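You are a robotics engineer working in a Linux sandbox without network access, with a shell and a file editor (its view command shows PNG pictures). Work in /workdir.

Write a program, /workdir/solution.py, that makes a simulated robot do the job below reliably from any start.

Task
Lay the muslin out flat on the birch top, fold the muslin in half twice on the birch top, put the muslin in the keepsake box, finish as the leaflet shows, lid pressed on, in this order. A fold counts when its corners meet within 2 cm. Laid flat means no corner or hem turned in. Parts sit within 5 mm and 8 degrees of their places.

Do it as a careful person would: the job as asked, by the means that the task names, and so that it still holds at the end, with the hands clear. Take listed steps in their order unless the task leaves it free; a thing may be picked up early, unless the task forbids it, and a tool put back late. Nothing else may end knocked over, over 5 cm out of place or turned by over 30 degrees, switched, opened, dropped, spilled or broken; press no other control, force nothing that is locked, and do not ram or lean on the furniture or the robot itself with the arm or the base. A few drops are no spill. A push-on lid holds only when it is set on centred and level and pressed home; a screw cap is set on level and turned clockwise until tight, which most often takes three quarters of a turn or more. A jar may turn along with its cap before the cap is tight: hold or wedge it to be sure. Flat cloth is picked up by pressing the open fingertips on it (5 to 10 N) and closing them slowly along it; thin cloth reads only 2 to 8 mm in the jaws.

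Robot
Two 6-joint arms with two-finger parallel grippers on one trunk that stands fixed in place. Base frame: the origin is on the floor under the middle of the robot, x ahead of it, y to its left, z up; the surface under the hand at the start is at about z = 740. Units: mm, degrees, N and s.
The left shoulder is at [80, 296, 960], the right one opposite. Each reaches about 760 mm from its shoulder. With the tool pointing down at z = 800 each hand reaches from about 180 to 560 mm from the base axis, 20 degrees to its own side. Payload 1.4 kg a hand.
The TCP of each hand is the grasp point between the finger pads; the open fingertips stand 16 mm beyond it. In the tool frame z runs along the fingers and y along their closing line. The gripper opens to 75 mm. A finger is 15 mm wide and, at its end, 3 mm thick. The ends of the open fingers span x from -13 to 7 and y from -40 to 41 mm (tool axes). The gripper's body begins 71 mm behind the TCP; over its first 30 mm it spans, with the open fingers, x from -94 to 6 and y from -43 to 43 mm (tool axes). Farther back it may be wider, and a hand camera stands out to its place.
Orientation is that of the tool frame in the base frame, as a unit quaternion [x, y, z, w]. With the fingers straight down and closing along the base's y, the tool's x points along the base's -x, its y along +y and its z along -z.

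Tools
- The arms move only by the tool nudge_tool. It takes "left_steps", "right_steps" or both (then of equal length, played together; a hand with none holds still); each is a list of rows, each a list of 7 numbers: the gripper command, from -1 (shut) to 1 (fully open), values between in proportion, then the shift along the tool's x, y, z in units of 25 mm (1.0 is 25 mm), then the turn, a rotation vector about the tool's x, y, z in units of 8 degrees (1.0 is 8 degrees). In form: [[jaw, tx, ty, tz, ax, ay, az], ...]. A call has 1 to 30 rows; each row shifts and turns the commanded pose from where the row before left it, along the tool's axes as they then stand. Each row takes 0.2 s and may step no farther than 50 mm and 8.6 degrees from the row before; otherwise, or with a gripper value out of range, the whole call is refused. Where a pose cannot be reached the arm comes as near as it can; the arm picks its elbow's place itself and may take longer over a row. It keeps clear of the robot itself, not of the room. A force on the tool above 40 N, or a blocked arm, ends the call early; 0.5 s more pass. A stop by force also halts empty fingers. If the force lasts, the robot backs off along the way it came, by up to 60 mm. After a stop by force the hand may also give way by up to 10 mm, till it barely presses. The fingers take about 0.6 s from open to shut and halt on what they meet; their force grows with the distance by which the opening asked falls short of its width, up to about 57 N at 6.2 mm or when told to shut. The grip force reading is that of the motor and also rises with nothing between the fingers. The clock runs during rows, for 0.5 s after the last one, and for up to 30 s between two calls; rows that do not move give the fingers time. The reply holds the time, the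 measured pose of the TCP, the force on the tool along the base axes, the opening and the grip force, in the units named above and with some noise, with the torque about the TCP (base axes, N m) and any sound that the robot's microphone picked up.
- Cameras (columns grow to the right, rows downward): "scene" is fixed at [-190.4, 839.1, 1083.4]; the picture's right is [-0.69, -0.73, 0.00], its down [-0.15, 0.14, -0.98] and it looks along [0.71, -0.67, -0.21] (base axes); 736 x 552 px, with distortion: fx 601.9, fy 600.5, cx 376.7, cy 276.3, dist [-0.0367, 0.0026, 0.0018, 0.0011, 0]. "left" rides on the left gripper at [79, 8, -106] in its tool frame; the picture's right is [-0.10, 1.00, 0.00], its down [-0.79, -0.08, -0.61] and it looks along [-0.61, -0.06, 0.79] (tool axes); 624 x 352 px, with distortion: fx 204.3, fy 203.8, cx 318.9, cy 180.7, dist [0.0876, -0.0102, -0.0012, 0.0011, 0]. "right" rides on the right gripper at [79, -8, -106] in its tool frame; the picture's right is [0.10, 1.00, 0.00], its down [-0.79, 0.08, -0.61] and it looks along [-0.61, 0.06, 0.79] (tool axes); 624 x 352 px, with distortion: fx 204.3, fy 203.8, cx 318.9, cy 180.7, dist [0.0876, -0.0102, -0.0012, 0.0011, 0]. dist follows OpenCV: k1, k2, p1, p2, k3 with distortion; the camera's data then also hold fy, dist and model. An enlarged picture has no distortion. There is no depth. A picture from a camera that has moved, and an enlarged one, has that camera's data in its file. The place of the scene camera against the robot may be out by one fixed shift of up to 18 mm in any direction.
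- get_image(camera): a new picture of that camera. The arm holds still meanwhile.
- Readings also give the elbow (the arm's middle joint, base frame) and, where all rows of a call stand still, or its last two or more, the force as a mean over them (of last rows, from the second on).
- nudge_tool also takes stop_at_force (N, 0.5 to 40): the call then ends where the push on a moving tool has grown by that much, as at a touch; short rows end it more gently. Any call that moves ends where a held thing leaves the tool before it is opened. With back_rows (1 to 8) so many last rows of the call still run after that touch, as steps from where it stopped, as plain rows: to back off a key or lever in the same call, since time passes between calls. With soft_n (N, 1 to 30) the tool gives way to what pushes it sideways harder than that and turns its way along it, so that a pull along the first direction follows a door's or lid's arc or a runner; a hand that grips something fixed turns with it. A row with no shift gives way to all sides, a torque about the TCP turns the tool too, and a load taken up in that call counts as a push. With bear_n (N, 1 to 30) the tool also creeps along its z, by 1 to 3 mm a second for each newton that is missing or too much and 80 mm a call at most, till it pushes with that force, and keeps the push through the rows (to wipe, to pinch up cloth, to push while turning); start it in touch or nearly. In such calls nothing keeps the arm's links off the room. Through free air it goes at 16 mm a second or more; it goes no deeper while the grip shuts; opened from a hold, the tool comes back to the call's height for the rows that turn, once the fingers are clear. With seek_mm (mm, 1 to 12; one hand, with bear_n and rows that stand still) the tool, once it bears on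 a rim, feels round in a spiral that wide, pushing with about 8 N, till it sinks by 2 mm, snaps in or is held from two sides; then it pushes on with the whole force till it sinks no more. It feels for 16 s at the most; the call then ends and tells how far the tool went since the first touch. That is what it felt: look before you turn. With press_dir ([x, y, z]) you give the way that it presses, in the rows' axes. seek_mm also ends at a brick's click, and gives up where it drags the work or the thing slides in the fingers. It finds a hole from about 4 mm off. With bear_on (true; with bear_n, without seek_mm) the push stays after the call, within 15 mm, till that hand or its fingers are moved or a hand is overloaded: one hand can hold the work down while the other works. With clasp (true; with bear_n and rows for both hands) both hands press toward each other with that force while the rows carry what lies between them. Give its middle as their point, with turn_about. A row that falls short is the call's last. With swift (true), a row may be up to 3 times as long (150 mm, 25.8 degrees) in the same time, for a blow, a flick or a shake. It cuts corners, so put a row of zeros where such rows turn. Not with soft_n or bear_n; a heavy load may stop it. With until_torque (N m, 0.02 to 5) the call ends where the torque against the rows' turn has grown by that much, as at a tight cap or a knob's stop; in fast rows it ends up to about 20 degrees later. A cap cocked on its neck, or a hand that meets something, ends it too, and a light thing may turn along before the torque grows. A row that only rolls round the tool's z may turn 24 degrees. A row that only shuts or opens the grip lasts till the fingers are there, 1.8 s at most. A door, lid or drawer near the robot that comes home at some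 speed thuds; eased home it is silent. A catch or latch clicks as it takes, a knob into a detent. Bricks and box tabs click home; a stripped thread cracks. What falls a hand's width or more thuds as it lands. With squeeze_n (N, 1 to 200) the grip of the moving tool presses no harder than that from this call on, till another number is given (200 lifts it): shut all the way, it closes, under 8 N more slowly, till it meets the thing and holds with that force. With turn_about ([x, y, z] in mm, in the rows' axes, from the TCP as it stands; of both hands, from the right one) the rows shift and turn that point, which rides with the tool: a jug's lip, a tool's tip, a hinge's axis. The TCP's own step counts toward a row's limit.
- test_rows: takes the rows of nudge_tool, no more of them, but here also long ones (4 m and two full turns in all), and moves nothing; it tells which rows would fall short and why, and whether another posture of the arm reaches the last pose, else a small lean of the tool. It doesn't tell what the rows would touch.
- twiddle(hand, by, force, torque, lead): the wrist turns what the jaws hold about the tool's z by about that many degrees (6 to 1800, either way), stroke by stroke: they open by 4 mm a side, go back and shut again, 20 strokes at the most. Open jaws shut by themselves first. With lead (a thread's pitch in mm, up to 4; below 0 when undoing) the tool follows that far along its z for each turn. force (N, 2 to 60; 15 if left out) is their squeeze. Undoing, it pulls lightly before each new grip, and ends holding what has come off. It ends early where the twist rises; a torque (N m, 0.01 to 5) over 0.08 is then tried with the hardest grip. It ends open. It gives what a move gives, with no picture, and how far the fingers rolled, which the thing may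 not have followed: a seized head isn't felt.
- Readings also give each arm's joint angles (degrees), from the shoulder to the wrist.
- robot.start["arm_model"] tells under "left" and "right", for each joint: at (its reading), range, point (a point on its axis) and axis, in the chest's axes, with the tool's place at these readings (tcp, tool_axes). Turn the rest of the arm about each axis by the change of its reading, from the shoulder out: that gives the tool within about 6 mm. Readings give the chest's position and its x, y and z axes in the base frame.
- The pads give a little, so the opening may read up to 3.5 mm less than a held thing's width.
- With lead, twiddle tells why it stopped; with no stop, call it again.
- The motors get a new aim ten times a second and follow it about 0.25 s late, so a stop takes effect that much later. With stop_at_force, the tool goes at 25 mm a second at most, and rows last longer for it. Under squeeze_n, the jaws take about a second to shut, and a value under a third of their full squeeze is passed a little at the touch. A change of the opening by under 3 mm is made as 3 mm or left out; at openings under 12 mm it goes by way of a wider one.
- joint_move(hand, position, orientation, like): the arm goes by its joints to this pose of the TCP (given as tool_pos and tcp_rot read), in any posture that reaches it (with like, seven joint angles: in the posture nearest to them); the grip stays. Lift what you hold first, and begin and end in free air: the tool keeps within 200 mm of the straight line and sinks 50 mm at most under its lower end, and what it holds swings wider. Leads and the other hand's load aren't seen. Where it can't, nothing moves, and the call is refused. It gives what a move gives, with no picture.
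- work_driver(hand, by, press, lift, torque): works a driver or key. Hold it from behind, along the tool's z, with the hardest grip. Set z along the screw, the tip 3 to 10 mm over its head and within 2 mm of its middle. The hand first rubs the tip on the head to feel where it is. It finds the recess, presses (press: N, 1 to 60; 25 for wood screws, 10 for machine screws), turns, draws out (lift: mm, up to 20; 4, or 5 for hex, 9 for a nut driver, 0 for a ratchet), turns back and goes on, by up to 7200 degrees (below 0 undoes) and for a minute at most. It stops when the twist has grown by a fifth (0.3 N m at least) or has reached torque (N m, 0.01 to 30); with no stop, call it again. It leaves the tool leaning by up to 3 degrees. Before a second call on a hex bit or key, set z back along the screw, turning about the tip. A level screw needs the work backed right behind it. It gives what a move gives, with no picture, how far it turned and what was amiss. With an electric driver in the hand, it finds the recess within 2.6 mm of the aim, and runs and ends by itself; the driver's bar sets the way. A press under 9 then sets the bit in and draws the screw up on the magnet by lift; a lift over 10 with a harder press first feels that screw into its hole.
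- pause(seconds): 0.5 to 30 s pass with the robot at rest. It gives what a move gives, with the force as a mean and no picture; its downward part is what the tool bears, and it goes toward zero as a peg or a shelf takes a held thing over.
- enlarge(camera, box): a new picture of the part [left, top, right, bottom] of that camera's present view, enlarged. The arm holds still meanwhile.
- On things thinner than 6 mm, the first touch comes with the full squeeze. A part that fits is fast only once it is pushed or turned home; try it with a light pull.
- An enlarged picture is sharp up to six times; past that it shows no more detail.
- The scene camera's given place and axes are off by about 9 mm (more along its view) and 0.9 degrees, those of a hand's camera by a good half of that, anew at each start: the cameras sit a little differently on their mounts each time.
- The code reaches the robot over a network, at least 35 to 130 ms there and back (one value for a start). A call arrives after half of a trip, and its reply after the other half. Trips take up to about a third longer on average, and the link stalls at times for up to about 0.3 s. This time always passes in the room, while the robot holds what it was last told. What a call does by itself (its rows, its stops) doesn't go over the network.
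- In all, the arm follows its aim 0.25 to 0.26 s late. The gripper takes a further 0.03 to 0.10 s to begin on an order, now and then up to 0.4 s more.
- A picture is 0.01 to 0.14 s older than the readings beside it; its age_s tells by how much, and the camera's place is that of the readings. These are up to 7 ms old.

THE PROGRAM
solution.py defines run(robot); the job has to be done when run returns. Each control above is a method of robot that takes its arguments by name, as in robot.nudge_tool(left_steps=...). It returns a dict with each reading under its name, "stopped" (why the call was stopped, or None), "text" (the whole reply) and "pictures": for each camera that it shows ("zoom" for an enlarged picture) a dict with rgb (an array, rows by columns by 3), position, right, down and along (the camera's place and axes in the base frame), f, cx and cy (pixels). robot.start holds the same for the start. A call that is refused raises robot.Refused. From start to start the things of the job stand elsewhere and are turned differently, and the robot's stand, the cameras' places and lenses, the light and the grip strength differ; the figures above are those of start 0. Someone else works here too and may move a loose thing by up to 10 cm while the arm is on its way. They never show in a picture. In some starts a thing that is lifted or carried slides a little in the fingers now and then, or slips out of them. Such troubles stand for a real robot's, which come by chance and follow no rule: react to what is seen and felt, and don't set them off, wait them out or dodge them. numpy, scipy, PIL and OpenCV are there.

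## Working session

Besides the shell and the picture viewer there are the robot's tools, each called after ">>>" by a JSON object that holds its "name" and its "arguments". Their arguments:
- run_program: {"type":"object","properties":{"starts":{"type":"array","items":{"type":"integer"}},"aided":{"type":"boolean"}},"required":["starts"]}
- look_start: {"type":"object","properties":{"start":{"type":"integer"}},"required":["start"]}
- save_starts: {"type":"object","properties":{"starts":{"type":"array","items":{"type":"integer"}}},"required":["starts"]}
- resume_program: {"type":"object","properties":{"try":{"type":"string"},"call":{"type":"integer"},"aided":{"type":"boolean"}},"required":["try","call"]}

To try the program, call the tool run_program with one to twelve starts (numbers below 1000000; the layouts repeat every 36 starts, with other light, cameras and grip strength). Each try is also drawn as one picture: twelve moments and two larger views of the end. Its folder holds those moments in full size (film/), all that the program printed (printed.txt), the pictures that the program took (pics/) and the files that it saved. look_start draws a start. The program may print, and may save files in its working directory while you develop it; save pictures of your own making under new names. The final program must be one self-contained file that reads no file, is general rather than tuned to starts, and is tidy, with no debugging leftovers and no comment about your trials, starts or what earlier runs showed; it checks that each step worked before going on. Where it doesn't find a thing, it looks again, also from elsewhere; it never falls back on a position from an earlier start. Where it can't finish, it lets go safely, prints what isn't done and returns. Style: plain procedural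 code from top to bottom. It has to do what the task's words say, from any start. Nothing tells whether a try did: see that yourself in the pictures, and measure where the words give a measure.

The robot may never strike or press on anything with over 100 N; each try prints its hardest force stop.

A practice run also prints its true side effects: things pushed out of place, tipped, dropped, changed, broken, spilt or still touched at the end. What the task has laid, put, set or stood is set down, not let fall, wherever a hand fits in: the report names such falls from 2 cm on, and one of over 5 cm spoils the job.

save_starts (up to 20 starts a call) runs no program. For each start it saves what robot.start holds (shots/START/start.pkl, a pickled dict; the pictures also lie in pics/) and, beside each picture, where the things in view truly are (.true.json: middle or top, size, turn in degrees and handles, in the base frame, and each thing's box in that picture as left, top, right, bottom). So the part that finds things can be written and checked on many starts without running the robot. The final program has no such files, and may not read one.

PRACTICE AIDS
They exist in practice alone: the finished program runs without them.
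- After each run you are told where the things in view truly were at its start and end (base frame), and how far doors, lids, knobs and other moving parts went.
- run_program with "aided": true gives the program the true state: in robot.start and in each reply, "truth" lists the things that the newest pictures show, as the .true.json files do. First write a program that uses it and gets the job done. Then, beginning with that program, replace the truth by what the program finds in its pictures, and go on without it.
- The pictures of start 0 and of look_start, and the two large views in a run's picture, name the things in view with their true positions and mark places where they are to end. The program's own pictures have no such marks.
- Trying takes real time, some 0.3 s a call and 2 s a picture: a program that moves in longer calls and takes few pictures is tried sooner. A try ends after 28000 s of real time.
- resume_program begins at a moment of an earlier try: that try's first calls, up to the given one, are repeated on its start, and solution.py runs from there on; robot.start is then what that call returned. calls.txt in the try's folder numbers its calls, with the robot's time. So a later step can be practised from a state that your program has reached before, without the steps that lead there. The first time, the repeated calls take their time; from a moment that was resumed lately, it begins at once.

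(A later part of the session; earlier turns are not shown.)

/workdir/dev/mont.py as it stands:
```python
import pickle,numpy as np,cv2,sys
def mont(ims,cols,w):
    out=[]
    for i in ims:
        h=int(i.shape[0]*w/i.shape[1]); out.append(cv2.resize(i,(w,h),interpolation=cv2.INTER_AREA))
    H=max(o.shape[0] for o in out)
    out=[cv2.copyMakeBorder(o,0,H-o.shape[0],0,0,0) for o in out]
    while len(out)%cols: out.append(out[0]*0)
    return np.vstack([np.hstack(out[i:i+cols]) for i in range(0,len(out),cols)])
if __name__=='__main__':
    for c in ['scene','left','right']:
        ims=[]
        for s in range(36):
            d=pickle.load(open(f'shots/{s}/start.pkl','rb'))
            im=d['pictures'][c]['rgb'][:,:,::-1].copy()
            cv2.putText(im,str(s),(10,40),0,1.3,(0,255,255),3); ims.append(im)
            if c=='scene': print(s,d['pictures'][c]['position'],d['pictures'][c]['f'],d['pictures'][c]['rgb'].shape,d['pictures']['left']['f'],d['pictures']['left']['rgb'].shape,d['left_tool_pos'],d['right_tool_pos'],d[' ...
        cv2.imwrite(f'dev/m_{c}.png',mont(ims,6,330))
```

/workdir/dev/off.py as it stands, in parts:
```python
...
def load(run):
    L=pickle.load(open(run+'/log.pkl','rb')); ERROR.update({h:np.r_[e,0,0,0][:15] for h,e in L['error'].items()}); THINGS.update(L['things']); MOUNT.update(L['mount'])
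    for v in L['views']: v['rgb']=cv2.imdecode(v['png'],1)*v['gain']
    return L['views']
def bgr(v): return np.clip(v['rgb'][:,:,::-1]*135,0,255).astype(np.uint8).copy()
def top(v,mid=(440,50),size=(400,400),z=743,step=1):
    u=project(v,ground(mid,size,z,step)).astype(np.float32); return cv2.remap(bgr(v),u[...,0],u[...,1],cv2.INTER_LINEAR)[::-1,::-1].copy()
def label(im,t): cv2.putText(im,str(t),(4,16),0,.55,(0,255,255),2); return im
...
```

>>> {"name": "run_program", "arguments": {"starts": [0,1,2,4,5,6,8,9,15,24,33,35], "aided": true}}

```text
start 0: the program ran to its end; ended at 418 s after 327 calls; force stops 0; side effects: none; picture: runs/121_start0/film.png
truly, at the start (base frame, mm): muslin middle [444.0, 51.0, 758.0], its own corners [[354.0, 88.0, 747.0], [394.0, 5.0, 741.0], [508.0, -1.0, 742.0], [453.0, 124.0, 741.0]], 21% lying open; birch top top [536.0, -5.0, 740.0], turned -90.0 degrees; keepsake box inside top [375.0, 315.0, 744.0], turned -90.0 degrees; little tray middle [563.0, -230.0, 756.0], turned -98.0 degrees; tooth tin middle [582.0, -390.0, 757.0], turned 61.0 degrees; toy brick middle [463.0, -378.0, 758.0], turned -91.0 degrees; keepsake lid middle [376.0, -148.0, 769.0], turned -102.0 degrees; room light switch middle [300.0, -483.0, 1150.0], slid to -0.0 (shut 0.0, open 4.0); keepsake box middle [375.0, 315.0, 775.0], turned -90.0 degrees; lid board middle [434.0, -245.0, 743.0], turned -98.0 degrees
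truly, at the end (base frame, mm): muslin middle [310.0, 415.0, 741.0], its own corners [[330.0, 567.0, 739.0], [396.0, 304.0, 758.0], [391.0, 322.0, 751.0], [327.0, 564.0, 736.0]], 46% lying open; birch top top [536.0, -5.0, 740.0], turned -90.0 degrees; keepsake box inside top [538.0, 558.0, 744.0], turned -90.0 degrees; little tray middle [563.0, -230.0, 756.0], turned -98.0 degrees; tooth tin middle [582.0, -390.0, 757.0], turned 61.0 degrees; toy brick middle [463.0, -378.0, 758.0], turned -91.0 degrees; keepsake lid middle [309.0, -241.0, 769.0], turned -90.0 degrees; keepsake box middle [538.0, 558.0, 775.0], turned -90.0 degrees; room light switch middle [300.0, -483.0, 1150.0], slid to -0.0 (shut 0.0, open 4.0); lid board middle [434.0, -245.0, 743.0], turned -98.0 degrees; leaflet middle [749.0, 470.0, 873.0], turned -90.0 degrees
truly, parts that move: room light switch slides from 0 (shut) to 4 (open) mm: -0 at the start, -0 to -0 on the way, -0 at the end; pink kit box left front ear turns from 90 (shut) to 0 (open) degrees: -0 at the start, -0 to -0 on the way, -0 at the end; pink kit box left back ear turns from 90 (shut) to 0 (open) degrees: 0 at the start, 0 to 0 on the way, 0 at the end; pink kit box left lid wing turns from 90 (shut) to 0 (open) degrees: 0 at the start, 0 to 0 on the way, 0 at the end; pink kit box lid flap turns from 90 (shut) to 0 (open) degrees: 0 at the start, 0 to 0 on the way, 0 at the end; pink kit box left side turns from 90 (shut) to 0 (open) degrees: -0 at the start, -0 to -0 on the way, -0 at the end; pink kit box front wall turns from 90 (shut) to 0 (open) degrees: -0 at the start, -0 to -0 on the way, -0 at the end; pink kit box inner wall turns from 90 (shut) to 0 (open) degrees: -0 at the start, -0 to -0 on the way, -0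 at the end

start 1: the program ran to its end; ended at 532 s after 382 calls; force stops 0; side effects: none; picture: runs/121_start1/film.png
truly, at the start (base frame, mm): muslin middle [498.0, 35.0, 757.0], its own corners [[409.0, 68.0, 747.0], [444.0, -17.0, 741.0], [557.0, -56.0, 743.0], [523.0, 100.0, 742.0]], 26% lying open; birch top top [536.0, -5.0, 740.0], turned -90.0 degrees; keepsake box inside top [375.0, 315.0, 744.0], turned -90.0 degrees; little tray middle [573.0, -213.0, 756.0], turned -110.0 degrees; tooth tin middle [591.0, -372.0, 758.0], turned -119.0 degrees; toy brick middle [407.0, -381.0, 758.0], turned 104.0 degrees; keepsake lid middle [345.0, -224.0, 769.0], turned -7.0 degrees; keepsake box middle [375.0, 315.0, 775.0], turned -90.0 degrees; lid board middle [435.0, -260.0, 743.0], turned -91.0 degrees
truly, at the end (base frame, mm): muslin middle [366.0, 85.0, 747.0], its own corners [[452.0, -8.0, 741.0], [304.0, 7.0, 758.0], [321.0, 228.0, 741.0], [433.0, 172.0, 748.0]], 62% lying open; birch top top [536.0, -5.0, 740.0], turned -90.0 degrees; little tray middle [573.0, -212.0, 756.0], turned -109.0 degrees; tooth tin middle [591.0, -371.0, 758.0], turned -118.0 degrees; toy brick middle [407.0, -380.0, 758.0], turned 104.0 degrees; keepsake lid middle [309.0, -246.0, 769.0], turned -3.0 degrees; lid board middle [435.0, -260.0, 743.0], turned -91.0 degrees
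truly, parts that move: pink kit box left back ear turns from 90 (shut) to 0 (open) degrees: 0 at the start, 0 to 0 on the way, 0 at the end; pink kit box left lid wing turns from 90 (shut) to 0 (open) degrees: 0 at the start, 0 to 0 on the way, 0 at the end; pink kit box lid flap turns from 90 (shut) to 0 (open) degrees: 0 at the start, 0 to 0 on the way, 0 at the end; pink kit box left side turns from 90 (shut) to 0 (open) degrees: -0 at the start, -0 to -0 on the way, -0 at the end; pink kit box left front ear turns from 90 (shut) to 0 (open) degrees: -0 at the start, -0 to -0 on the way, -0 at the end; pink kit box front wall turns from 90 (shut) to 0 (open) degrees: -0 at the start, -0 to -0 on the way, -0 at the end; pink kit box wall top turns from 90 (shut) to 0 (open) degrees: -0 at the start, -0 to -0 on the way, -0 at the end; pink kit box inner wall turns from 90 (shut) to 0 (open) degrees: -0 at the start, -0 to -0 on the way, -0 at the end
EXC RuntimeError: not flat

start 2: the program ran to its end; ended at 358 s after 276 calls; force stops 0; side effects: none; picture: runs/121_start2/film.png
truly, at the start (base frame, mm): muslin middle [455.0, 46.0, 760.0], its own corners [[371.0, 82.0, 749.0], [409.0, -1.0, 741.0], [529.0, 8.0, 742.0], [467.0, 124.0, 741.0]], 22% lying open; birch top top [536.0, -5.0, 740.0], turned -90.0 degrees; keepsake box inside top [375.0, 315.0, 744.0], turned -90.0 degrees; little tray middle [561.0, -171.0, 756.0], turned -114.0 degrees; tooth tin middle [568.0, -422.0, 756.0], turned 80.0 degrees; toy brick middle [460.0, -394.0, 758.0], turned -90.0 degrees; keepsake lid middle [348.0, -226.0, 769.0], turned 95.0 degrees; keepsake box middle [375.0, 315.0, 775.0], turned -90.0 degrees; lid board middle [440.0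, -275.0, 743.0], turned -90.0 degrees
truly, at the end (base frame, mm): muslin middle [532.0, 552.0, 759.0], its own corners [[478.0, 624.0, 747.0], [472.0, 627.0, 746.0], [489.0, 636.0, 746.0], [538.0, 462.0, 748.0]], 25% lying open; birch top top [536.0, -5.0, 740.0], turned -90.0 degrees; keepsake box inside top [536.0, 557.0, 744.0], turned -90.0 degrees; little tray middle [561.0, -171.0, 756.0], turned -114.0 degrees; tooth tin middle [568.0, -422.0, 756.0], turned 80.0 degrees; toy brick middle [460.0, -394.0, 758.0], turned -90.0 degrees; keepsake lid middle [312.0, -241.0, 768.0], turned 90.0 degrees; keepsake box middle [536.0, 557.0, 775.0], turned -90.0 degrees; lid board middle [440.0, -275.0, 743.0], turned -90.0 degrees; leaflet middle [749.0, 470.0, 873.0], turned -90.0 degrees

start 4: the program ran to its end; ended at 445 s after 344 calls; force stops 0; side effects: none; picture: runs/121_start4/film.png
truly, at the start (base frame, mm): muslin middle [514.0, 34.0, 763.0], its own corners [[431.0, 76.0, 760.0], [471.0, -1.0, 741.0], [568.0, -50.0, 742.0], [497.0, 100.0, 740.0]], 21% lying open; birch top top [536.0, -5.0, 740.0], turned -90.0 degrees; keepsake box inside top [375.0, 315.0, 744.0], turned -90.0 degrees; little tray middle [588.0, -254.0, 756.0], turned -96.0 degrees; tooth tin middle [528.0, -412.0, 758.0], turned -38.0 degrees; toy brick middle [424.0, -370.0, 758.0], turned 82.0 degrees; keepsake lid middle [405.0, -198.0, 769.0], turned 16.0 degrees; keepsake box middle [375.0, 315.0, 775.0], turned -90.0 degrees; lid board middle [460.0, -272.0, 743.0], turned -96.0 degrees
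truly, at the end (base frame, mm): muslin middle [434.0, 88.0, 743.0], its own corners [[538.0, 215.0, 741.0], [540.0, -40.0, 742.0], [303.0, -39.0, 741.0], [325.0, 231.0, 749.0]], 83% lying open; birch top top [536.0, -5.0, 740.0], turned -90.0 degrees; keepsake box inside top [536.0, 556.0, 744.0], turned -90.0 degrees; little tray middle [588.0, -254.0, 756.0], turned -96.0 degrees; tooth tin middle [528.0, -412.0, 758.0], turned -38.0 degrees; toy brick middle [424.0, -370.0, 758.0], turned 82.0 degrees; keepsake lid middle [313.0, -224.0, 768.0], turned 0.0 degrees; lid board middle [460.0, -272.0, 743.0], turned -96.0 degrees; keepsake box middle [536.0, 556.0, 775.0], turned -90.0 degrees

start 5: the program ran to its end; ended at 525 s after 402 calls; force stops 0; side effects: none; picture: runs/121_start5/film.png
truly, at the start (base frame, mm): muslin middle [499.0, -53.0, 762.0], its own corners [[408.0, -51.0, 745.0], [457.0, -103.0, 741.0], [556.0, -121.0, 747.0], [508.0, 37.0, 741.0]], 21% lying open; birch top top [536.0, -105.0, 740.0], turned -90.0 degrees; keepsake box inside top [375.0, 215.0, 744.0], turned -90.0 degrees; little tray middle [582.0, -334.0, 756.0], turned -92.0 degrees; tooth tin middle [530.0, -485.0, 758.0], turned 79.0 degrees; toy brick middle [609.0, -488.0, 758.0], turned 168.0 degrees; keepsake lid middle [389.0, -266.0, 769.0], turned 14.0 degrees; keepsake box middle [375.0, 215.0, 775.0], turned -90.0 degrees; lid board middle [455.0, -361.0, 743.0], turned -92.0 degrees
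truly, at the end (base frame, mm): muslin middle [422.0, 0.0, 743.0], its own corners [[560.0, 120.0, 741.0], [550.0, -125.0, 747.0], [291.0, -135.0, 755.0], [299.0, 128.0, 752.0]], 92% lying open; birch top top [536.0, -105.0, 740.0], turned -90.0 degrees; keepsake box inside top [537.0, 458.0, 744.0], turned -90.0 degrees; little tray middle [582.0, -334.0, 756.0], turned -92.0 degrees; tooth tin middle [530.0, -485.0, 758.0], turned 79.0 degrees; toy brick middle [609.0, -488.0, 758.0], turned 167.0 degrees; keepsake lid middle [314.0, -341.0, 769.0], turned 0.0 degrees; lid board middle [455.0, -360.0, 743.0], turned -92.0 degrees; keepsake box middle [537.0, 458.0, 775.0], turned -90.0 degrees
EXC RuntimeError: not flat

start 6: the program ran to its end; ended at 586 s after 440 calls; force stops 0; side effects: none; picture: runs/121_start6/film.png
truly, at the start (base frame, mm): muslin middle [468.0, 30.0, 758.0], its own corners [[371.0, 55.0, 746.0], [412.0, -16.0, 740.0], [520.0, -63.0, 741.0], [474.0, 125.0, 741.0]], 27% lying open; birch top top [536.0, -5.0, 740.0], turned -90.0 degrees; keepsake box inside top [375.0, 315.0, 744.0], turned -90.0 degrees; little tray middle [572.0, -196.0, 756.0], turned -84.0 degrees; tooth tin middle [584.0, -338.0, 758.0], turned -84.0 degrees; toy brick middle [520.0, -377.0, 757.0], turned -95.0 degrees; keepsake lid middle [400.0, -223.0, 769.0], turned -84.0 degrees; keepsake box middle [375.0, 315.0, 775.0], turned -90.0 degrees; lid board middle [451.0, -242.0, 743.0], turned -84.0 degrees
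truly, at the end (base frame, mm): muslin middle [313.0, 419.0, 740.0], its own corners [[325.0, 569.0, 729.0], [406.0, 318.0, 741.0], [407.0, 299.0, 741.0], [328.0, 561.0, 733.0]], 47% lying open; birch top top [536.0, -5.0, 740.0], turned -90.0 degrees; keepsake box inside top [541.0, 557.0, 744.0], turned -90.0 degrees; little tray middle [572.0, -196.0, 756.0], turned -84.0 degrees; tooth tin middle [584.0, -338.0, 758.0], turned -84.0 degrees; toy brick middle [520.0, -377.0, 756.0], turned -95.0 degrees; keepsake lid middle [311.0, -242.0, 769.0], turned -90.0 degrees; keepsake box middle [541.0, 557.0, 775.0], turned -90.0 degrees; room light switch middle [300.0, -483.0, 1150.0], slid to -0.0 (shut 0.0, open 4.0); lid board middle [451.0, -242.0, 743.0], turned -84.0 degrees; leaflet middle [749.0, 470.0, 873.0], turned -90.0 degrees
truly, parts that move: room light switch slides from 0 (shut) to 4 (open) mm: -0 at the start, -0 to -0 on the way, -0 at the end

start 8: the program ran to its end; ended at 444 s after 344 calls; force stops 0; side effects: none; picture: runs/121_start8/film.png
truly, at the start (base frame, mm): muslin middle [442.0, 42.0, 759.0], its own corners [[354.0, 62.0, 745.0], [389.0, 0.0, 741.0], [499.0, -11.0, 741.0], [450.0, 140.0, 741.0]], 22% lying open; birch top top [536.0, -5.0, 740.0], turned -90.0 degrees; keepsake box inside top [375.0, 315.0, 744.0], turned -90.0 degrees; little tray middle [590.0, -187.0, 756.0], turned 88.0 degrees; tooth tin middle [554.0, -401.0, 758.0], turned -119.0 degrees; toy brick middle [599.0, -337.0, 758.0], turned -117.0 degrees; keepsake lid middle [413.0, -205.0, 769.0], turned 0.0 degrees; keepsake box middle [375.0, 315.0, 775.0], turned -90.0 degrees; lid board middle [461.0, -268.0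, 743.0], turned -91.0 degrees
truly, at the end (base frame, mm): muslin middle [337.0, 362.0, 746.0], its own corners [[409.0, 453.0, 741.0], [412.0, 298.0, 741.0], [414.0, 301.0, 755.0], [397.0, 306.0, 751.0]], 33% lying open; birch top top [536.0, -5.0, 740.0], turned -90.0 degrees; keepsake box inside top [536.0, 556.0, 744.0], turned -90.0 degrees; little tray middle [590.0, -187.0, 756.0], turned 88.0 degrees; tooth tin middle [554.0, -401.0, 758.0], turned -119.0 degrees; toy brick middle [599.0, -337.0, 758.0], turned -117.0 degrees; keepsake lid middle [311.0, -242.0, 769.0], turned 0.0 degrees; keepsake box middle [536.0, 556.0, 775.0], turned -90.0 degrees; room light switch middle [300.0, -483.0, 1150.0], slid to -0.0 (shut 0.0, open 4.0); lid board middle [461.0, -268.0, 743.0], turned -91.0 degrees; leaflet middle [749.0, 470.0, 873.0], turned -90.0 degrees
truly, parts that move: room light switch slides from 0 (shut) to 4 (open) mm: -0 at the start, -0 to -0 on the way, -0 at the end

start 9: the program ran to its end; ended at 504 s after 387 calls; force stops 0; side effects: none; picture: runs/121_start9/film.png
truly, at the start (base frame, mm): muslin middle [491.0, 53.0, 760.0], its own corners [[400.0, 66.0, 744.0], [431.0, 9.0, 741.0], [547.0, -12.0, 741.0], [534.0, 155.0, 741.0]], 24% lying open; birch top top [536.0, -5.0, 740.0], turned -90.0 degrees; keepsake box inside top [375.0, 315.0, 744.0], turned -90.0 degrees; little tray middle [575.0, -263.0, 756.0], turned -92.0 degrees; tooth tin middle [566.0, -405.0, 758.0], turned -92.0 degrees; toy brick middle [374.0, -385.0, 758.0], turned -169.0 degrees; keepsake lid middle [392.0, -177.0, 768.0], turned -7.0 degrees; keepsake box middle [375.0, 315.0, 775.0], turned -90.0 degrees;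 lid board middle [448.0, -290.0, 743.0], turned -92.0 degrees
truly, at the end (base frame, mm): muslin middle [412.0, 89.0, 742.0], its own corners [[280.0, -33.0, 748.0], [547.0, -48.0, 744.0], [547.0, 220.0, 741.0], [293.0, 212.0, 753.0]], 95% lying open; birch top top [536.0, -5.0, 740.0], turned -90.0 degrees; keepsake box inside top [539.0, 560.0, 744.0], turned -90.0 degrees; little tray middle [575.0, -263.0, 756.0], turned -92.0 degrees; tooth tin middle [566.0, -405.0, 758.0], turned -92.0 degrees; toy brick middle [374.0, -385.0, 758.0], turned -169.0 degrees; keepsake lid middle [310.0, -237.0, 768.0], turned 0.0 degrees; lid board middle [448.0, -290.0, 743.0], turned -92.0 degrees
truly, parts that move: room light switch slides from 0 (shut) to 4 (open) mm: -0 at the start, -0 to -0 on the way, -0 at the end
EXC RuntimeError: not flat

start 15: the program ran to its end; ended at 464 s after 366 calls; force stops 1, the hardest at 42 N; side effects: none; picture: runs/121_start15/film.png
truly, at the start (base frame, mm): muslin middle [418.0, 49.0, 760.0], its own corners [[330.0, 61.0, 746.0], [362.0, 12.0, 741.0], [499.0, -8.0, 741.0], [436.0, 132.0, 741.0]], 24% lying open; birch top top [486.0, -5.0, 740.0], turned -90.0 degrees; keepsake box inside top [325.0, 315.0, 744.0], turned -90.0 degrees; little tray middle [532.0, -231.0, 756.0], turned 86.0 degrees; tooth tin middle [491.0, -408.0, 758.0], turned -28.0 degrees; toy brick middle [400.0, -401.0, 758.0], turned -76.0 degrees; keepsake lid middle [344.0, -251.0, 769.0], turned -87.0 degrees; room light switch middle [250.0, -483.0, 1150.0], slid to -0.0 (shut 0.0, open 4.0); keepsake box middle [325.0, 315.0, 775.0], turned -90.0 degrees; lid board middle [393.0, -274.0, 743.0], turned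 -87.0 degrees; pink baby t-shirt middle [691.0, 88.0, 770.0], its own corners (two of the hem, then the upper outer ends) [[631.0, 52.0, 742.0], [672.0, 73.0, 741.0], [767.0, 38.0, 744.0], [648.0, 179.0, 741.0]], the middle of its top edge [766.0, 132.0, 749.0], 24% lying open; leaflet middle [696.0, -280.0, 873.0], turned -91.0 degrees
truly, at the end (base frame, mm): muslin middle [294.0, 369.0, 745.0], its own corners [[369.0, 467.0, 741.0], [374.0, 313.0, 751.0], [374.0, 310.0, 753.0], [337.0, 324.0, 743.0]], 35% lying open; birch top top [486.0, -5.0, 740.0], turned -90.0 degrees; keepsake box inside top [485.0, 559.0, 744.0], turned -90.0 degrees; little tray middle [532.0, -231.0, 756.0], turned 86.0 degrees; tooth tin middle [491.0, -408.0, 758.0], turned -28.0 degrees; toy brick middle [400.0, -401.0, 758.0], turned -76.0 degrees; keepsake lid middle [264.0, -244.0, 768.0], turned -91.0 degrees; keepsake box middle [485.0, 559.0, 775.0], turned -90.0 degrees; room light switch middle [250.0, -483.0, 1150.0], slid to -0.0 (shut 0.0, open 4.0); lid board middle [393.0, -275.0, 743.0], turned -87.0 degrees; leaflet middle [699.0, 470.0, 873.0], turned -90.0 degrees; leaflet middle [696.0, -280.0, 873.0], turned -91.0 degrees
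truly, parts that move: room light switch slides from 0 (shut) to 4 (open) mm: -0 at the start, -0 to -0 on the way, -0 at the end; pink kit box lid flap turns from 90 (shut) to 0 (open) degrees: 0 at the start, 0 to 0 on the way, 0 at the end; pink kit box lid turns from 90 (shut) to 0 (open) degrees: -0 at the start, -0 to -0 on the way, -0 at the end

start 24: the program ran to its end; ended at 595 s after 448 calls; force stops 0; side effects: none; picture: runs/121_start24/film.png
truly, at the start (base frame, mm): muslin middle [409.0, -50.0, 759.0], its own corners [[326.0, 11.0, 745.0], [357.0, -77.0, 742.0], [435.0, -159.0, 741.0], [426.0, 24.0, 740.0]], 24% lying open; keepsake box inside top [375.0, 215.0, 744.0], turned -90.0 degrees; little tray middle [568.0, -363.0, 756.0], turned -98.0 degrees; tooth tin middle [547.0, -517.0, 758.0], turned -102.0 degrees; toy brick middle [487.0, -509.0, 758.0], turned 159.0 degrees; keepsake lid middle [394.0, -347.0, 769.0], turned -98.0 degrees; room light switch middle [300.0, -583.0, 1150.0], slid to -0.0 (shut 0.0, open 4.0); keepsake box middle [375.0, 215.0, 775.0], turned -90.0 degrees; lid board middle [438.0, -378.0, 743.0], turned -98.0 degrees
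truly, at the end (base frame, mm): muslin middle [456.0, 462.0, 776.0], its own corners [[344.0, 413.0, 742.0], [443.0, 385.0, 814.0], [505.0, 539.0, 745.0], [430.0, 488.0, 807.0]], 28% lying open; birch top top [536.0, -105.0, 740.0], turned -90.0 degrees; keepsake box inside top [531.0, 463.0, 744.0], turned -88.0 degrees; little tray middle [568.0, -363.0, 756.0], turned -98.0 degrees; tooth tin middle [547.0, -517.0, 758.0], turned -102.0 degrees; toy brick middle [487.0, -509.0, 758.0], turned 159.0 degrees; keepsake lid middle [311.0, -341.0, 769.0], turned -90.0 degrees; keepsake box middle [531.0, 463.0, 775.0], turned -88.0 degrees; lid board middle [438.0, -378.0, 743.0], turned -98.0 degrees; leaflet middle [749.0, 370.0, 873.0], turned -90.0 degrees; room light switch middle [300.0, -583.0, 1150.0], slid to -0.0 (shut 0.0, open 4.0)
truly, parts that move: room light switch slides from 0 (shut) to 4 (open) mm: -0 at the start, -0 to -0 on the way, -0 at the end

start 33: the program ran to its end; ended at 304 s after 242 calls; force stops 0; side effects: none; picture: runs/121_start33/film.png
truly, at the start (base frame, mm): muslin middle [388.0, 41.0, 758.0], its own corners [[286.0, 65.0, 744.0], [332.0, -32.0, 741.0], [446.0, -41.0, 742.0], [432.0, 124.0, 741.0]], 27% lying open; birch top top [436.0, -5.0, 740.0], turned -90.0 degrees; keepsake box inside top [275.0, 315.0, 744.0], turned -90.0 degrees; little tray middle [465.0, -157.0, 756.0], turned -91.0 degrees; tooth tin middle [466.0, -319.0, 758.0], turned -78.0 degrees; toy brick middle [326.0, -409.0, 756.0], turned -111.0 degrees; keepsake lid middle [266.0, -228.0, 769.0], turned -173.0 degrees; keepsake box middle [275.0, 315.0, 775.0], turned -90.0 degrees; lid board middle [338.0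, -264.0, 743.0], turned -90.0 degrees; pink baby t-shirt middle [641.0, 88.0, 770.0], its own corners (two of the hem, then the upper outer ends) [[581.0, 52.0, 742.0], [622.0, 73.0, 741.0], [717.0, 38.0, 744.0], [598.0, 179.0, 741.0]], the middle of its top edge [716.0, 132.0, 749.0], 24% lying open; leaflet middle [641.0, -280.0, 873.0], turned -90.0 degrees; leaflet middle [649.0, 470.0, 873.0], turned -90.0 degrees
truly, at the end (base frame, mm): muslin middle [348.0, 106.0, 743.0], its own corners [[407.0, 249.0, 744.0], [405.0, -21.0, 744.0], [398.0, -42.0, 741.0], [409.0, 213.0, 747.0]], 49% lying open; birch top top [436.0, -5.0, 740.0], turned -90.0 degrees; keepsake box inside top [436.0, 558.0, 744.0], turned -90.0 degrees; little tray middle [465.0, -157.0, 756.0], turned -91.0 degrees; tooth tin middle [466.0, -319.0, 758.0], turned -78.0 degrees; toy brick middle [326.0, -409.0, 756.0], turned -111.0 degrees; keepsake lid middle [266.0, -243.0, 769.0], turned -180.0 degrees; keepsake box middle [436.0, 558.0, 775.0], turned -90.0 degrees; lid board middle [338.0, -264.0, 743.0], turned -90.0 degrees; leaflet middle [649.0, 470.0, 873.0], turned -90.0 degrees; leaflet middle [641.0, -280.0, 873.0], turned -90.0 degrees
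truly, parts that move: room light switch slides from 0 (shut) to 4 (open) mm: -0 at the start, -0 to -0 on the way, -0 at the end; pink kit box left back ear turns from 90 (shut) to 0 (open) degrees: 0 at the start, 0 to 0 on the way, 0 at the end; pink kit box left lid wing turns from 90 (shut) to 0 (open) degrees: 0 at the start, 0 to 0 on the way, 0 at the end; pink kit box lid flap turns from 90 (shut) to 0 (open) degrees: 0 at the start, 0 to 0 on the way, 0 at the end; pink kit box left front ear turns from 90 (shut) to 0 (open) degrees: -0 at the start, -0 to -0 on the way, -0 at the end; pink kit box left side turns from 90 (shut) to 0 (open) degrees: -0 at the start, -0 to -0 on the way, -0 at the end; pink kit box front wall turns from 90 (shut) to 0 (open) degrees: -0 at the start, -0 to -0 on the way, -0 at the end; pink kit box back wall turns from 90 (shut) to 0 (open) degrees: -0 at the start, -0 to -0 on the way, -0 at the end

start 35: the program ran to its end; ended at 549 s after 417 calls; force stops 0; side effects: none; picture: runs/121_start35/film.png
truly, at the start (base frame, mm): muslin middle [454.0, 30.0, 763.0], its own corners [[376.0, 71.0, 746.0], [406.0, -23.0, 741.0], [516.0, -47.0, 756.0], [452.0, 115.0, 752.0]], 20% lying open; birch top top [536.0, -5.0, 740.0], turned -90.0 degrees; keepsake box inside top [375.0, 315.0, 744.0], turned -90.0 degrees; little tray middle [566.0, -232.0, 756.0], turned -89.0 degrees; tooth tin middle [583.0, -402.0, 758.0], turned -150.0 degrees; toy brick middle [373.0, -413.0, 756.0], turned 175.0 degrees; keepsake lid middle [392.0, -242.0, 769.0], turned -89.0 degrees; room light switch middle [300.0, -483.0, 1150.0], slid to -0.0 (shut 0.0, open 4.0); keepsake box middle [375.0, 315.0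, 775.0], turned -90.0 degrees; lid board middle [441.0, -266.0, 743.0], turned -89.0 degrees
truly, at the end (base frame, mm): muslin middle [420.0, 85.0, 741.0], its own corners [[555.0, 222.0, 748.0], [554.0, -45.0, 741.0], [295.0, -52.0, 753.0], [291.0, 212.0, 750.0]], 98% lying open; birch top top [536.0, -5.0, 740.0], turned -90.0 degrees; little tray middle [566.0, -232.0, 756.0], turned -89.0 degrees; tooth tin middle [583.0, -403.0, 758.0], turned -150.0 degrees; toy brick middle [373.0, -413.0, 756.0], turned 175.0 degrees; keepsake lid middle [311.0, -242.0, 769.0], turned -90.0 degrees; lid board middle [441.0, -266.0, 743.0], turned -89.0 degrees; keepsake box middle [537.0, 556.0, 775.0], turned -90.0 degrees
truly, parts that move: room light switch slides from 0 (shut) to 4 (open) mm: -0 at the start, -0 to -0 on the way, -0 at the end; pink kit box lid flap turns from 90 (shut) to 0 (open) degrees: 0 at the start, 0 to 0 on the way, 0 at the end
EXC RuntimeError: not flat
```

```bash
cd /workdir; for s in 0 2 6 8 15 24 33; do echo == $s; awk '/FLAT/{f=1} f' runs/121_start$s/out.txt | grep -v "MARK\|watch muslin\|look [0-9]" | cut -c1-220 | tail -26; done
```

```text
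== 0
[259 t342] MEET watch [272. 253.   6.  20. 271. 251.]
[259 t342]    off [  6.4 -13.1  13.9] [137.9 278.7]
[265 t352]    dragged -80 17 [-0.6 -0.2 -0.5] [0.1 0.2 0.4] slopes [ 0.3 -0.2 -0.2]
[270 t358] MEET watch [272. 253.   5.  20. 270. 251.]
[270 t358]    off [2.8 1.7 5.4] [138.  272.7]
[272 t360]    end 1 15 21 [np.float64(0.08673752475142749), np.float64(18.226691313635452)] at [269.1 528.8 740. ]
[280 t366]    took 0.0 [-0.1 -1.3  1.4] (65, np.float64(16.354770367298272), 10, -50)
[280 t366] took muslin (330,567,-1) (396,304,18) (391,322,11) (327,564,-4) 0.46 760.0 {}
[287 t376] MEET watch [272. 253.   5.  20. 270. 251.]
[287 t376]    off [3.1 2.  5.2] [137.9 273.5]
[289 t378]    end 1 15 20 [np.float64(-0.6085630747479769), np.float64(17.077076430870843)] at [269.6 529.8 740. ]
[297 t384]    took 0.0 [-0.2  0.4  1.5] (65, np.float64(16.52065900303998), 10, -50)
[297 t384] took muslin (330,567,-1) (396,304,18) (391,322,11) (327,564,-4) 0.46 760.0 {}
[304 t394] MEET watch [272. 253.   5.  20. 270. 251.]
[304 t394]    off [3.1 1.9 5.1] [137.9 273.7]
[306 t396]    end 1 15 20 [np.float64(-0.6380341501641169), np.float64(17.102218293909655)] at [269.6 529.7 740. ]
[316 t404]    took 0.0 [ 1.2 -0.5  3.5] (65, np.float64(16.512936149920904), 10, -50)
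[316 t404] took muslin (330,567,-1) (396,304,18) (391,322,11) (327,564,-4) 0.46 760.0 {}
[323 t413] MEET watch [272. 253.   5.  20. 270. 251.]
[323 t413]   fold_again -> False
[323 t413] MEET twice [272. 253.   5.  20. 270. 251.]
[323 t413]   stow_muslin -> False [22]
[327 t418]   stowed -> False
[327 t418] in muslin (330,567,-1) (396,304,18) (391,322,11) (327,564,-4) 0.46 760.0 {}
[327 t418] MEET stowed [272. 253.   5.  20. 270. 251.]
[327 t418] end; real 616
== 2
[203 t259] took muslin (330,560,4) (413,302,5) (400,290,3) (330,554,2) 0.5 761.0 {}
[204 t264] mid muslin (383,333,70) (413,302,5) (400,290,3) (385,347,68) 0.3 827.0 {}
[205 t264]    end -1 15 22 [np.float64(0.2699138954887488), np.float64(1.2885687882848964)] at [345.7 274.8 740. ]
[209 t266] down muslin (405,291,8) (414,302,3) (400,290,1) (407,305,16) 0.26 775.0 {}
[212 t266]    ends [265.6 541.7 740. ] [345.6 276.1 740. ] lap [-0.7 19.6  0. ] start [269.5 525.6 740. ] final [340.8 295.2 764.1] yaw 15.933152618170254
[218 t275] MEET watch [11.  7. 16. 18. 12. 21.]
[218 t275]   fold_again -> (array([145.8, 143.9]), array([5., 3., 4., 8.]))
[218 t275] MEET twice [11.  7. 16. 18. 12. 21.]
[218 t275] ERR twice [[-2, -5, 0], [8, 1, -1], [-8, -7, -1], [2, 11, 2]]
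[218 t275]    off [  13.9 -310.6  141.6] [145.8 143.9]
[234 t304]    dragged -105 145 [-0.8  6.5  3.1] [-1.3 -1.2  0.6] slopes [-0.1 -0.1  0.5  1.5  1.5  0.2  0.1  0.1 -0.2 -0.5 -0.6 -3.1]
[239 t311] MEET watch [ 6. 15. 66. 19. 65. 78.]
[239 t311]    off [ 58.2 -43.   44.4] [151.5 148.8]
[240 t311]   !! nudge_tool ['left hand out of reach, approached as far as the arm can: row 15 (row 15: joint 6 at its end (1 is at the shoulder); short by 4.0 mm and 5.0 degrees)'] ['draw_muslin', 'drag_muslin', 'move', 
[250 t327]    dragged -80 47 [-3.8 -3.5  1.2] [-0.1 -0.6  1. ] slopes [ 0.1 -0.3  0.1  0.4  0.8]
[255 t333] MEET watch [ 6. 16. 62. 20. 61. 76.]
[255 t333]    off [ 2.  -6.7  2.6] [156.5 150.2]
[263 t340]    took 2.0 [-0.  -5.   8.8] (55, np.float64(19.35727691650392), 10, -50)
[263 t340] took muslin (278,521,16) (275,521,17) (295,524,12) (229,491,5) 0.27 763.0 {}
[264 t342] hung muslin (298,452,263) (295,452,265) (313,459,259) (261,385,28) 0.12 1005.0 {}
[267 t349] laid muslin (484,612,52) (480,610,53) (495,623,50) (539,461,9) 0.24 798.0 {}
[272 t352]   stow_muslin -> True [np.float64(15.933152618170254)]
[276 t357]   stowed -> False
[276 t357] in muslin (478,624,7) (472,627,6) (489,636,6) (538,462,8) 0.25 798.0 {}
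[276 t357] MEET stowed [  7.  16. 173.  19. 178. 181.]
[276 t357] end; real 593
== 6
[372 t508] MEET watch [265. 284.   9.  20. 257. 276.]
[372 t508]    off [2.7 0.5 8.1] [137.6 284.1]
[374 t511]    end 1 15 20 [np.float64(-0.2551427453963413), np.float64(17.370437090351032)] at [265.8 529.4 740. ]
[382 t517]    took 0.0 [0.9 0.5 2.8] (65, np.float64(14.836133864919193), 10, -50)
[382 t517] took muslin (330,560,2) (391,302,1) (390,282,1) (333,552,2) 0.48 755.0 {}
[389 t527] MEET watch [265. 284.   9.  20. 257. 276.]
[389 t527]    off [2.3 0.3 7.9] [137.6 283.9]
[396 t537]    dragged -75 11 [-5.6  2.   1. ] [ 0.4  0.8 -0.3] slopes [-0.5 -0.7]
[401 t544] MEET watch [264. 282.   9.  19. 255. 274.]
[401 t544]    off [-0.5 -0.   3.1] [137.9 274.6]
[403 t546]    end 1 16 21 [np.float64(-1.6793852562548182), np.float64(22.298473370455696)] at [266.8 528.  740. ]
[412 t553]    took 0.0 [1.4 1.5 2.1] (65, np.float64(19.40330823926405), 10, -50)
[412 t553] took muslin (325,569,-11) (406,318,1) (407,299,1) (328,561,-7) 0.47 755.0 {}
[419 t563] MEET watch [264. 282.   9.  19. 255. 274.]
[419 t563]    off [-0.3  0.5  3.1] [138.3 275.5]
[421 t565]    end 1 15 21 [np.float64(-0.6912852885610761), np.float64(21.575272491038525)] at [265.7 528.6 740. ]
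[429 t571]    took 0.0 [ 0.3 -1.3  2. ] (65, np.float64(19.606657706412307), 10, -50)
[429 t571] took muslin (325,569,-11) (406,318,1) (407,299,1) (328,561,-7) 0.47 755.0 {}
[436 t581] MEET watch [264. 282.   9.  19. 255. 274.]
[436 t581]   fold_again -> False
[436 t581] MEET twice [264. 282.   9.  19. 255. 274.]
[436 t581]   stow_muslin -> False [22]
[440 t586]   stowed -> False
[440 t586] in muslin (325,569,-11) (406,318,1) (407,299,1) (328,561,-7) 0.47 755.0 {}
[440 t586] MEET stowed [264. 282.   9.  19. 255. 274.]
[440 t586] end; real 859
== 8
[278 t346] FLAT
[286 t360]   pinch True [(2.0, 24.0), (1.8, 53.8)] (array([432., 205., 757.]), -92, 8) (array([417., -36., 757.]), 84, 8)
[290 t367]   fold_once -> True
[293 t369]    area 0.50 size [138. 279.] gaps [4. 4. 9. 4.] off
[293 t369] MEET once [262. 258.   8.  15. 266. 262.]
[294 t372]    off [ -73.2 -323.6   22. ] [138. 279.]
[309 t408]    dragged -90 25 [-3.7  3.2  1.9] [0.6 0.9 0.2] slopes [-0.1 -0.   1.3  1.7  0.7 -0.5 -0.5 -0.5 -0.4 -0.4 -0.4]
[314 t414] MEET watch [272. 268.   7.  16. 267. 264.]
[314 t414]    off [ 1.1 -4.6  4.6] [137.4 278.3]
[316 t416]    end 1 15 20 [np.float64(-0.5899258285674165), np.float64(8.374739156085514)] at [268.2 536.4 740. ]
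[325 t422]    took 1.6 [ 1.  -0.1  2.5] (65, np.float64(17.357248231856758), 10, -50)
[325 t422] took muslin (327,556,3) (412,298,1) (413,302,16) (332,552,1) 0.49 756.0 {}
[326 t427] mid muslin (384,488,3) (412,298,1) (414,302,16) (374,339,54) 0.36 829.0 {}
[327 t427]    end -1 16 20 [np.float64(0.7143083558838725), np.float64(-1.1154651313801787)] at [348.2 280.6 740. ]
[331 t429] down muslin (407,454,1) (412,298,1) (414,301,15) (396,306,8) 0.33 775.0 {}
[334 t429]    ends [265.2 544.2 740. ] [349.2 279.8 740. ] lap [ 1.  19.1  0. ] start [270.9 529.1 740. ] final [345.5 298.1 764.4] yaw 17.357248231856758
[340 t439] MEET watch [155. 153. 148.  14.  20.  18.]
[340 t439]   fold_again -> (array([169.3, 198. ]), array([ 2.,  2., 26., -8.]))
[340 t439] MEET twice [155. 153. 148.  14.  20.  18.]
[340 t439] ERR twice [[35, 108, -6], [-9, -41, -6], [-6, -39, 8], [-20, -29, 4]]
[340 t439]   stow_muslin -> False [np.float64(17.357248231856758)]
[344 t444]   stowed -> False
[344 t444] in muslin (409,453,1) (412,298,1) (414,301,15) (397,306,11) 0.33 766.0 {}
[344 t444] MEET stowed [155. 153. 148.  14.  20.  18.]
[344 t444] end; real 716
== 15
[300 t372]   fold_once -> True
[303 t374]    area 0.51 size [138.  280.5] gaps [4. 4. 7. 7.] off
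[303 t374] MEET once [269. 273.  19.   5. 254. 258.]
[304 t377]    off [ -40.6 -339.6   22. ] [138.  280.5]
[321 t414]    dragged -90 25 [-1.4 -2.5 -3. ] [-1.   0.1  0. ] slopes [-0.1 -0.   1.3  2.7  1.5  0.5 -0.4 -0.7 -0.7 -1.1 -0.7]
[326 t421] MEET watch [267. 270.  24.   4. 256. 259.]
[326 t421]    off [-9.7 -8.7  0.6] [138.3 276.1]
[332 t430]    dragged -60 1 [-1.6 -4.6 -1.5] [-0.7  0.1  0.2] slopes [-0.4 -0.5]
[337 t436] MEET watch [266. 270.  24.   4. 256. 260.]
[337 t436]    off [-3.4 -5.6  0.9] [138.8 274.5]
[339 t438]    end 1 15 21 [np.float64(1.8289277602832215), np.float64(10.075397514948493)] at [213.9 529.6 740. ]
[347 t443]    took 1.4 [ 0.8 -0.8  1. ] (65, np.float64(20.85602963045164), 10, -50)
[347 t443] took muslin (277,561,-10) (374,314,10) (374,310,12) (280,552,13) 0.49 753.0 {}
[348 t448] mid muslin (336,506,1) (374,313,10) (374,310,12) (313,346,38) 0.37 825.0 {}
[349 t448]    end -1 15 20 [np.float64(0.4548997890680866), np.float64(0.4691630043954871)] at [307.3 284.5 740. ]
[353 t450] down muslin (366,469,1) (374,313,11) (374,310,13) (337,326,3) 0.34 771.0 {}
[356 t450]    ends [212.  539.7 740. ] [307.6 285.1 740. ] lap [ 0.8 19.8  0. ] start [218.8 524.2 740. ] final [301.9 303.8 764.7] yaw 20.85602963045164
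[362 t459] MEET watch [154. 158. 147.   4.  39.  41.]
[362 t459]   fold_again -> (array([179.5, 200. ]), array([ 1.,  4., 33., -7.]))
[362 t459] MEET twice [154. 158. 147.   4.  39.  41.]
[362 t459] ERR twice [[46, 104, -6], [-5, -42, 4], [-6, -44, 6], [-35, -18, -4]]
[362 t459]   stow_muslin -> False [np.float64(20.85602963045164)]
[366 t464]   stowed -> False
[366 t464] in muslin (369,467,1) (374,313,11) (374,310,13) (337,324,3) 0.35 766.0 {}
[366 t464] MEET stowed [154. 158. 147.   4.  39.  41.]
[366 t464] end; real 715
== 24
[375 t499]    took 2.0 [-1.5  0.4  8.2] (75, np.float64(8.238552892304924), 5, -50)
[375 t499] took muslin (357,198,2) (310,451,-17) (326,464,5) (363,204,1) 0.43 761.0 {}
[376 t505] mid muslin (358,201,2) (332,291,42) (354,279,58) (364,207,1) 0.23 830.0 {}
[377 t505]    end -1 15 21 [np.float64(-1.1149228621355576), np.float64(4.855476119201951)] at [296.  189.2 740. ]
[382 t508] down muslin (358,201,1) (340,259,17) (370,216,1) (365,207,1) 0.22 775.0 {}
[385 t508]    ends [262.2 423.  740. ] [294.2 193.8 740. ] lap [-1.5 18.6  0. ] start [262.9 407.3 740. ] final [290.8 211.3 763. ] yaw 8.238552892304924
[391 t517] MEET watch [65. 20.  9. 62. 62. 11.]
[391 t517]   fold_again -> (array([144., 132.]), array([ 4., -2.,  1., -3.]))
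[391 t517] MEET twice [65. 20.  9. 62. 62. 11.]
[391 t517] ERR twice [[-5, -19, -4], [-13, 44, 10], [14, -11, -4], [3, -14, -4]]
[391 t517]    off [ -59.1 -289.2  138.2] [144. 132.]
[407 t545]    dragged -120 141 [4.3 3.  2.2] [-0.8 -0.9  0.3] slopes [-0.4 -0.6  0.1  0.2  0.  -0.  -0.   0.1 -0.  -0.1 -0.1 -0.5]
[412 t552] MEET watch [78. 35. 11. 70. 72. 26.]
[412 t552]    off [-10.9   7.4   4.7] [157.  120.4]
[420 t563]    dragged -80 8 [-10.    2.3   0.6] [ 1.1  1.1 -0. ] slopes [-0.4 -0.3]
[425 t570] MEET watch [78. 30. 12. 78. 70. 23.]
[425 t570]    off [-10.3   5.4  -1.5] [151. 124.]
[434 t577]    took 1.3 [1.3 0.7 1.9] (85, np.float64(15.468349456787095), 0, -50)
[434 t577] took muslin (288,444,-20) (245,390,15) (276,441,3) (278,440,-21) 0.22 766.0 {}
[435 t580] hung muslin (290,446,-28) (280,363,65) (291,376,244) (289,474,20) 0.15 991.0 {}
[438 t586] laid muslin (347,406,4) (445,383,75) (485,513,40) (436,485,74) 0.27 831.0 {}
[443 t590]   stow_muslin -> True [np.float64(8.238552892304924)]
[447 t595]   stowed -> False
[447 t595] in muslin (344,413,2) (443,385,74) (505,539,5) (430,488,67) 0.28 829.0 {}
[447 t595] MEET stowed [126. 204. 131. 180. 104. 110.]
[447 t595] end; real 962
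== 33
[196 t241] FLAT
[215 t264]   pinch False [(60.2, 0.1), (60.2, 0.0)] (array([392., 238., 757.]), -88, 8) (array([394.,   2., 757.]), 88, 8)
[215 t264]   fold_once -> False
[218 t266]    area 0.92 size [256.7 279.6] gaps [11.  6.  8.  4.] off
[218 t266] MEET once [267. 371. 241. 241. 340. 256.]
[226 t280]   pinch True [(2.2, 11.2), (1.9, 50.5)] (array([410., 238., 757.]), -93, 8) (array([390.,  -1., 757.]), 83, 8)
[230 t288]   fold_once -> True
[233 t290]    area 0.50 size [138.  291.8] gaps [-1.  5.  7. 10.] off
[233 t290] MEET once [270. 291.  36.  22. 234. 255.]
[234 t293]    off [  10.2 -347.6   29.5] [138.  291.8]
[238 t298] MEET watch [270. 291.  36.  22. 234. 255.]
[238 t298]   fold_again -> False
[238 t298] MEET twice [270. 291.  36.  22. 234. 255.]
[238 t298]   stow_muslin -> False [26]
[242 t303]   stowed -> False
[242 t303] in muslin (407,249,4) (405,-21,4) (398,-42,1) (409,213,7) 0.49 757.0 {}
[242 t303] MEET stowed [270. 291.  36.  22. 234. 255.]
[242 t303] end; real 476
```

```bash
cd /workdir/dev; cat > t64.py <<'E'
from off import *
ims=[]
for s in (0,2,6,8,15,24):
    V=load(f'../runs/121_start{s}'); i=[k for k,v in enumerate(V) if 'strip_end' in v['tag']][0]; row=[]
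    for v in (V[i-2],V[i-1],V[i]):
        m=v['truth']['muslin']; C=np.array(m['own_corners']); mid=C[C[:,1].argmax()]+[-50,-60,0]; im=top(v,mid,(260,260),742,1)[:260,:260].copy()
        for c in C: cv2.circle(im,(int(130-(c[1]-mid[1])),int(130-(c[0]-mid[0]))),2,(0,0,255),-1)
        row.append(im)
    row+=[cv2.resize(bgr(v)[:,140:-140],(260,260)) for v in V[i+1:i+3]]
    label(row[0],s); ims+=row
cv2.imwrite('a.png',mont(ims,5,260))
E
python3 t64.py
```

```text
(no output)
```

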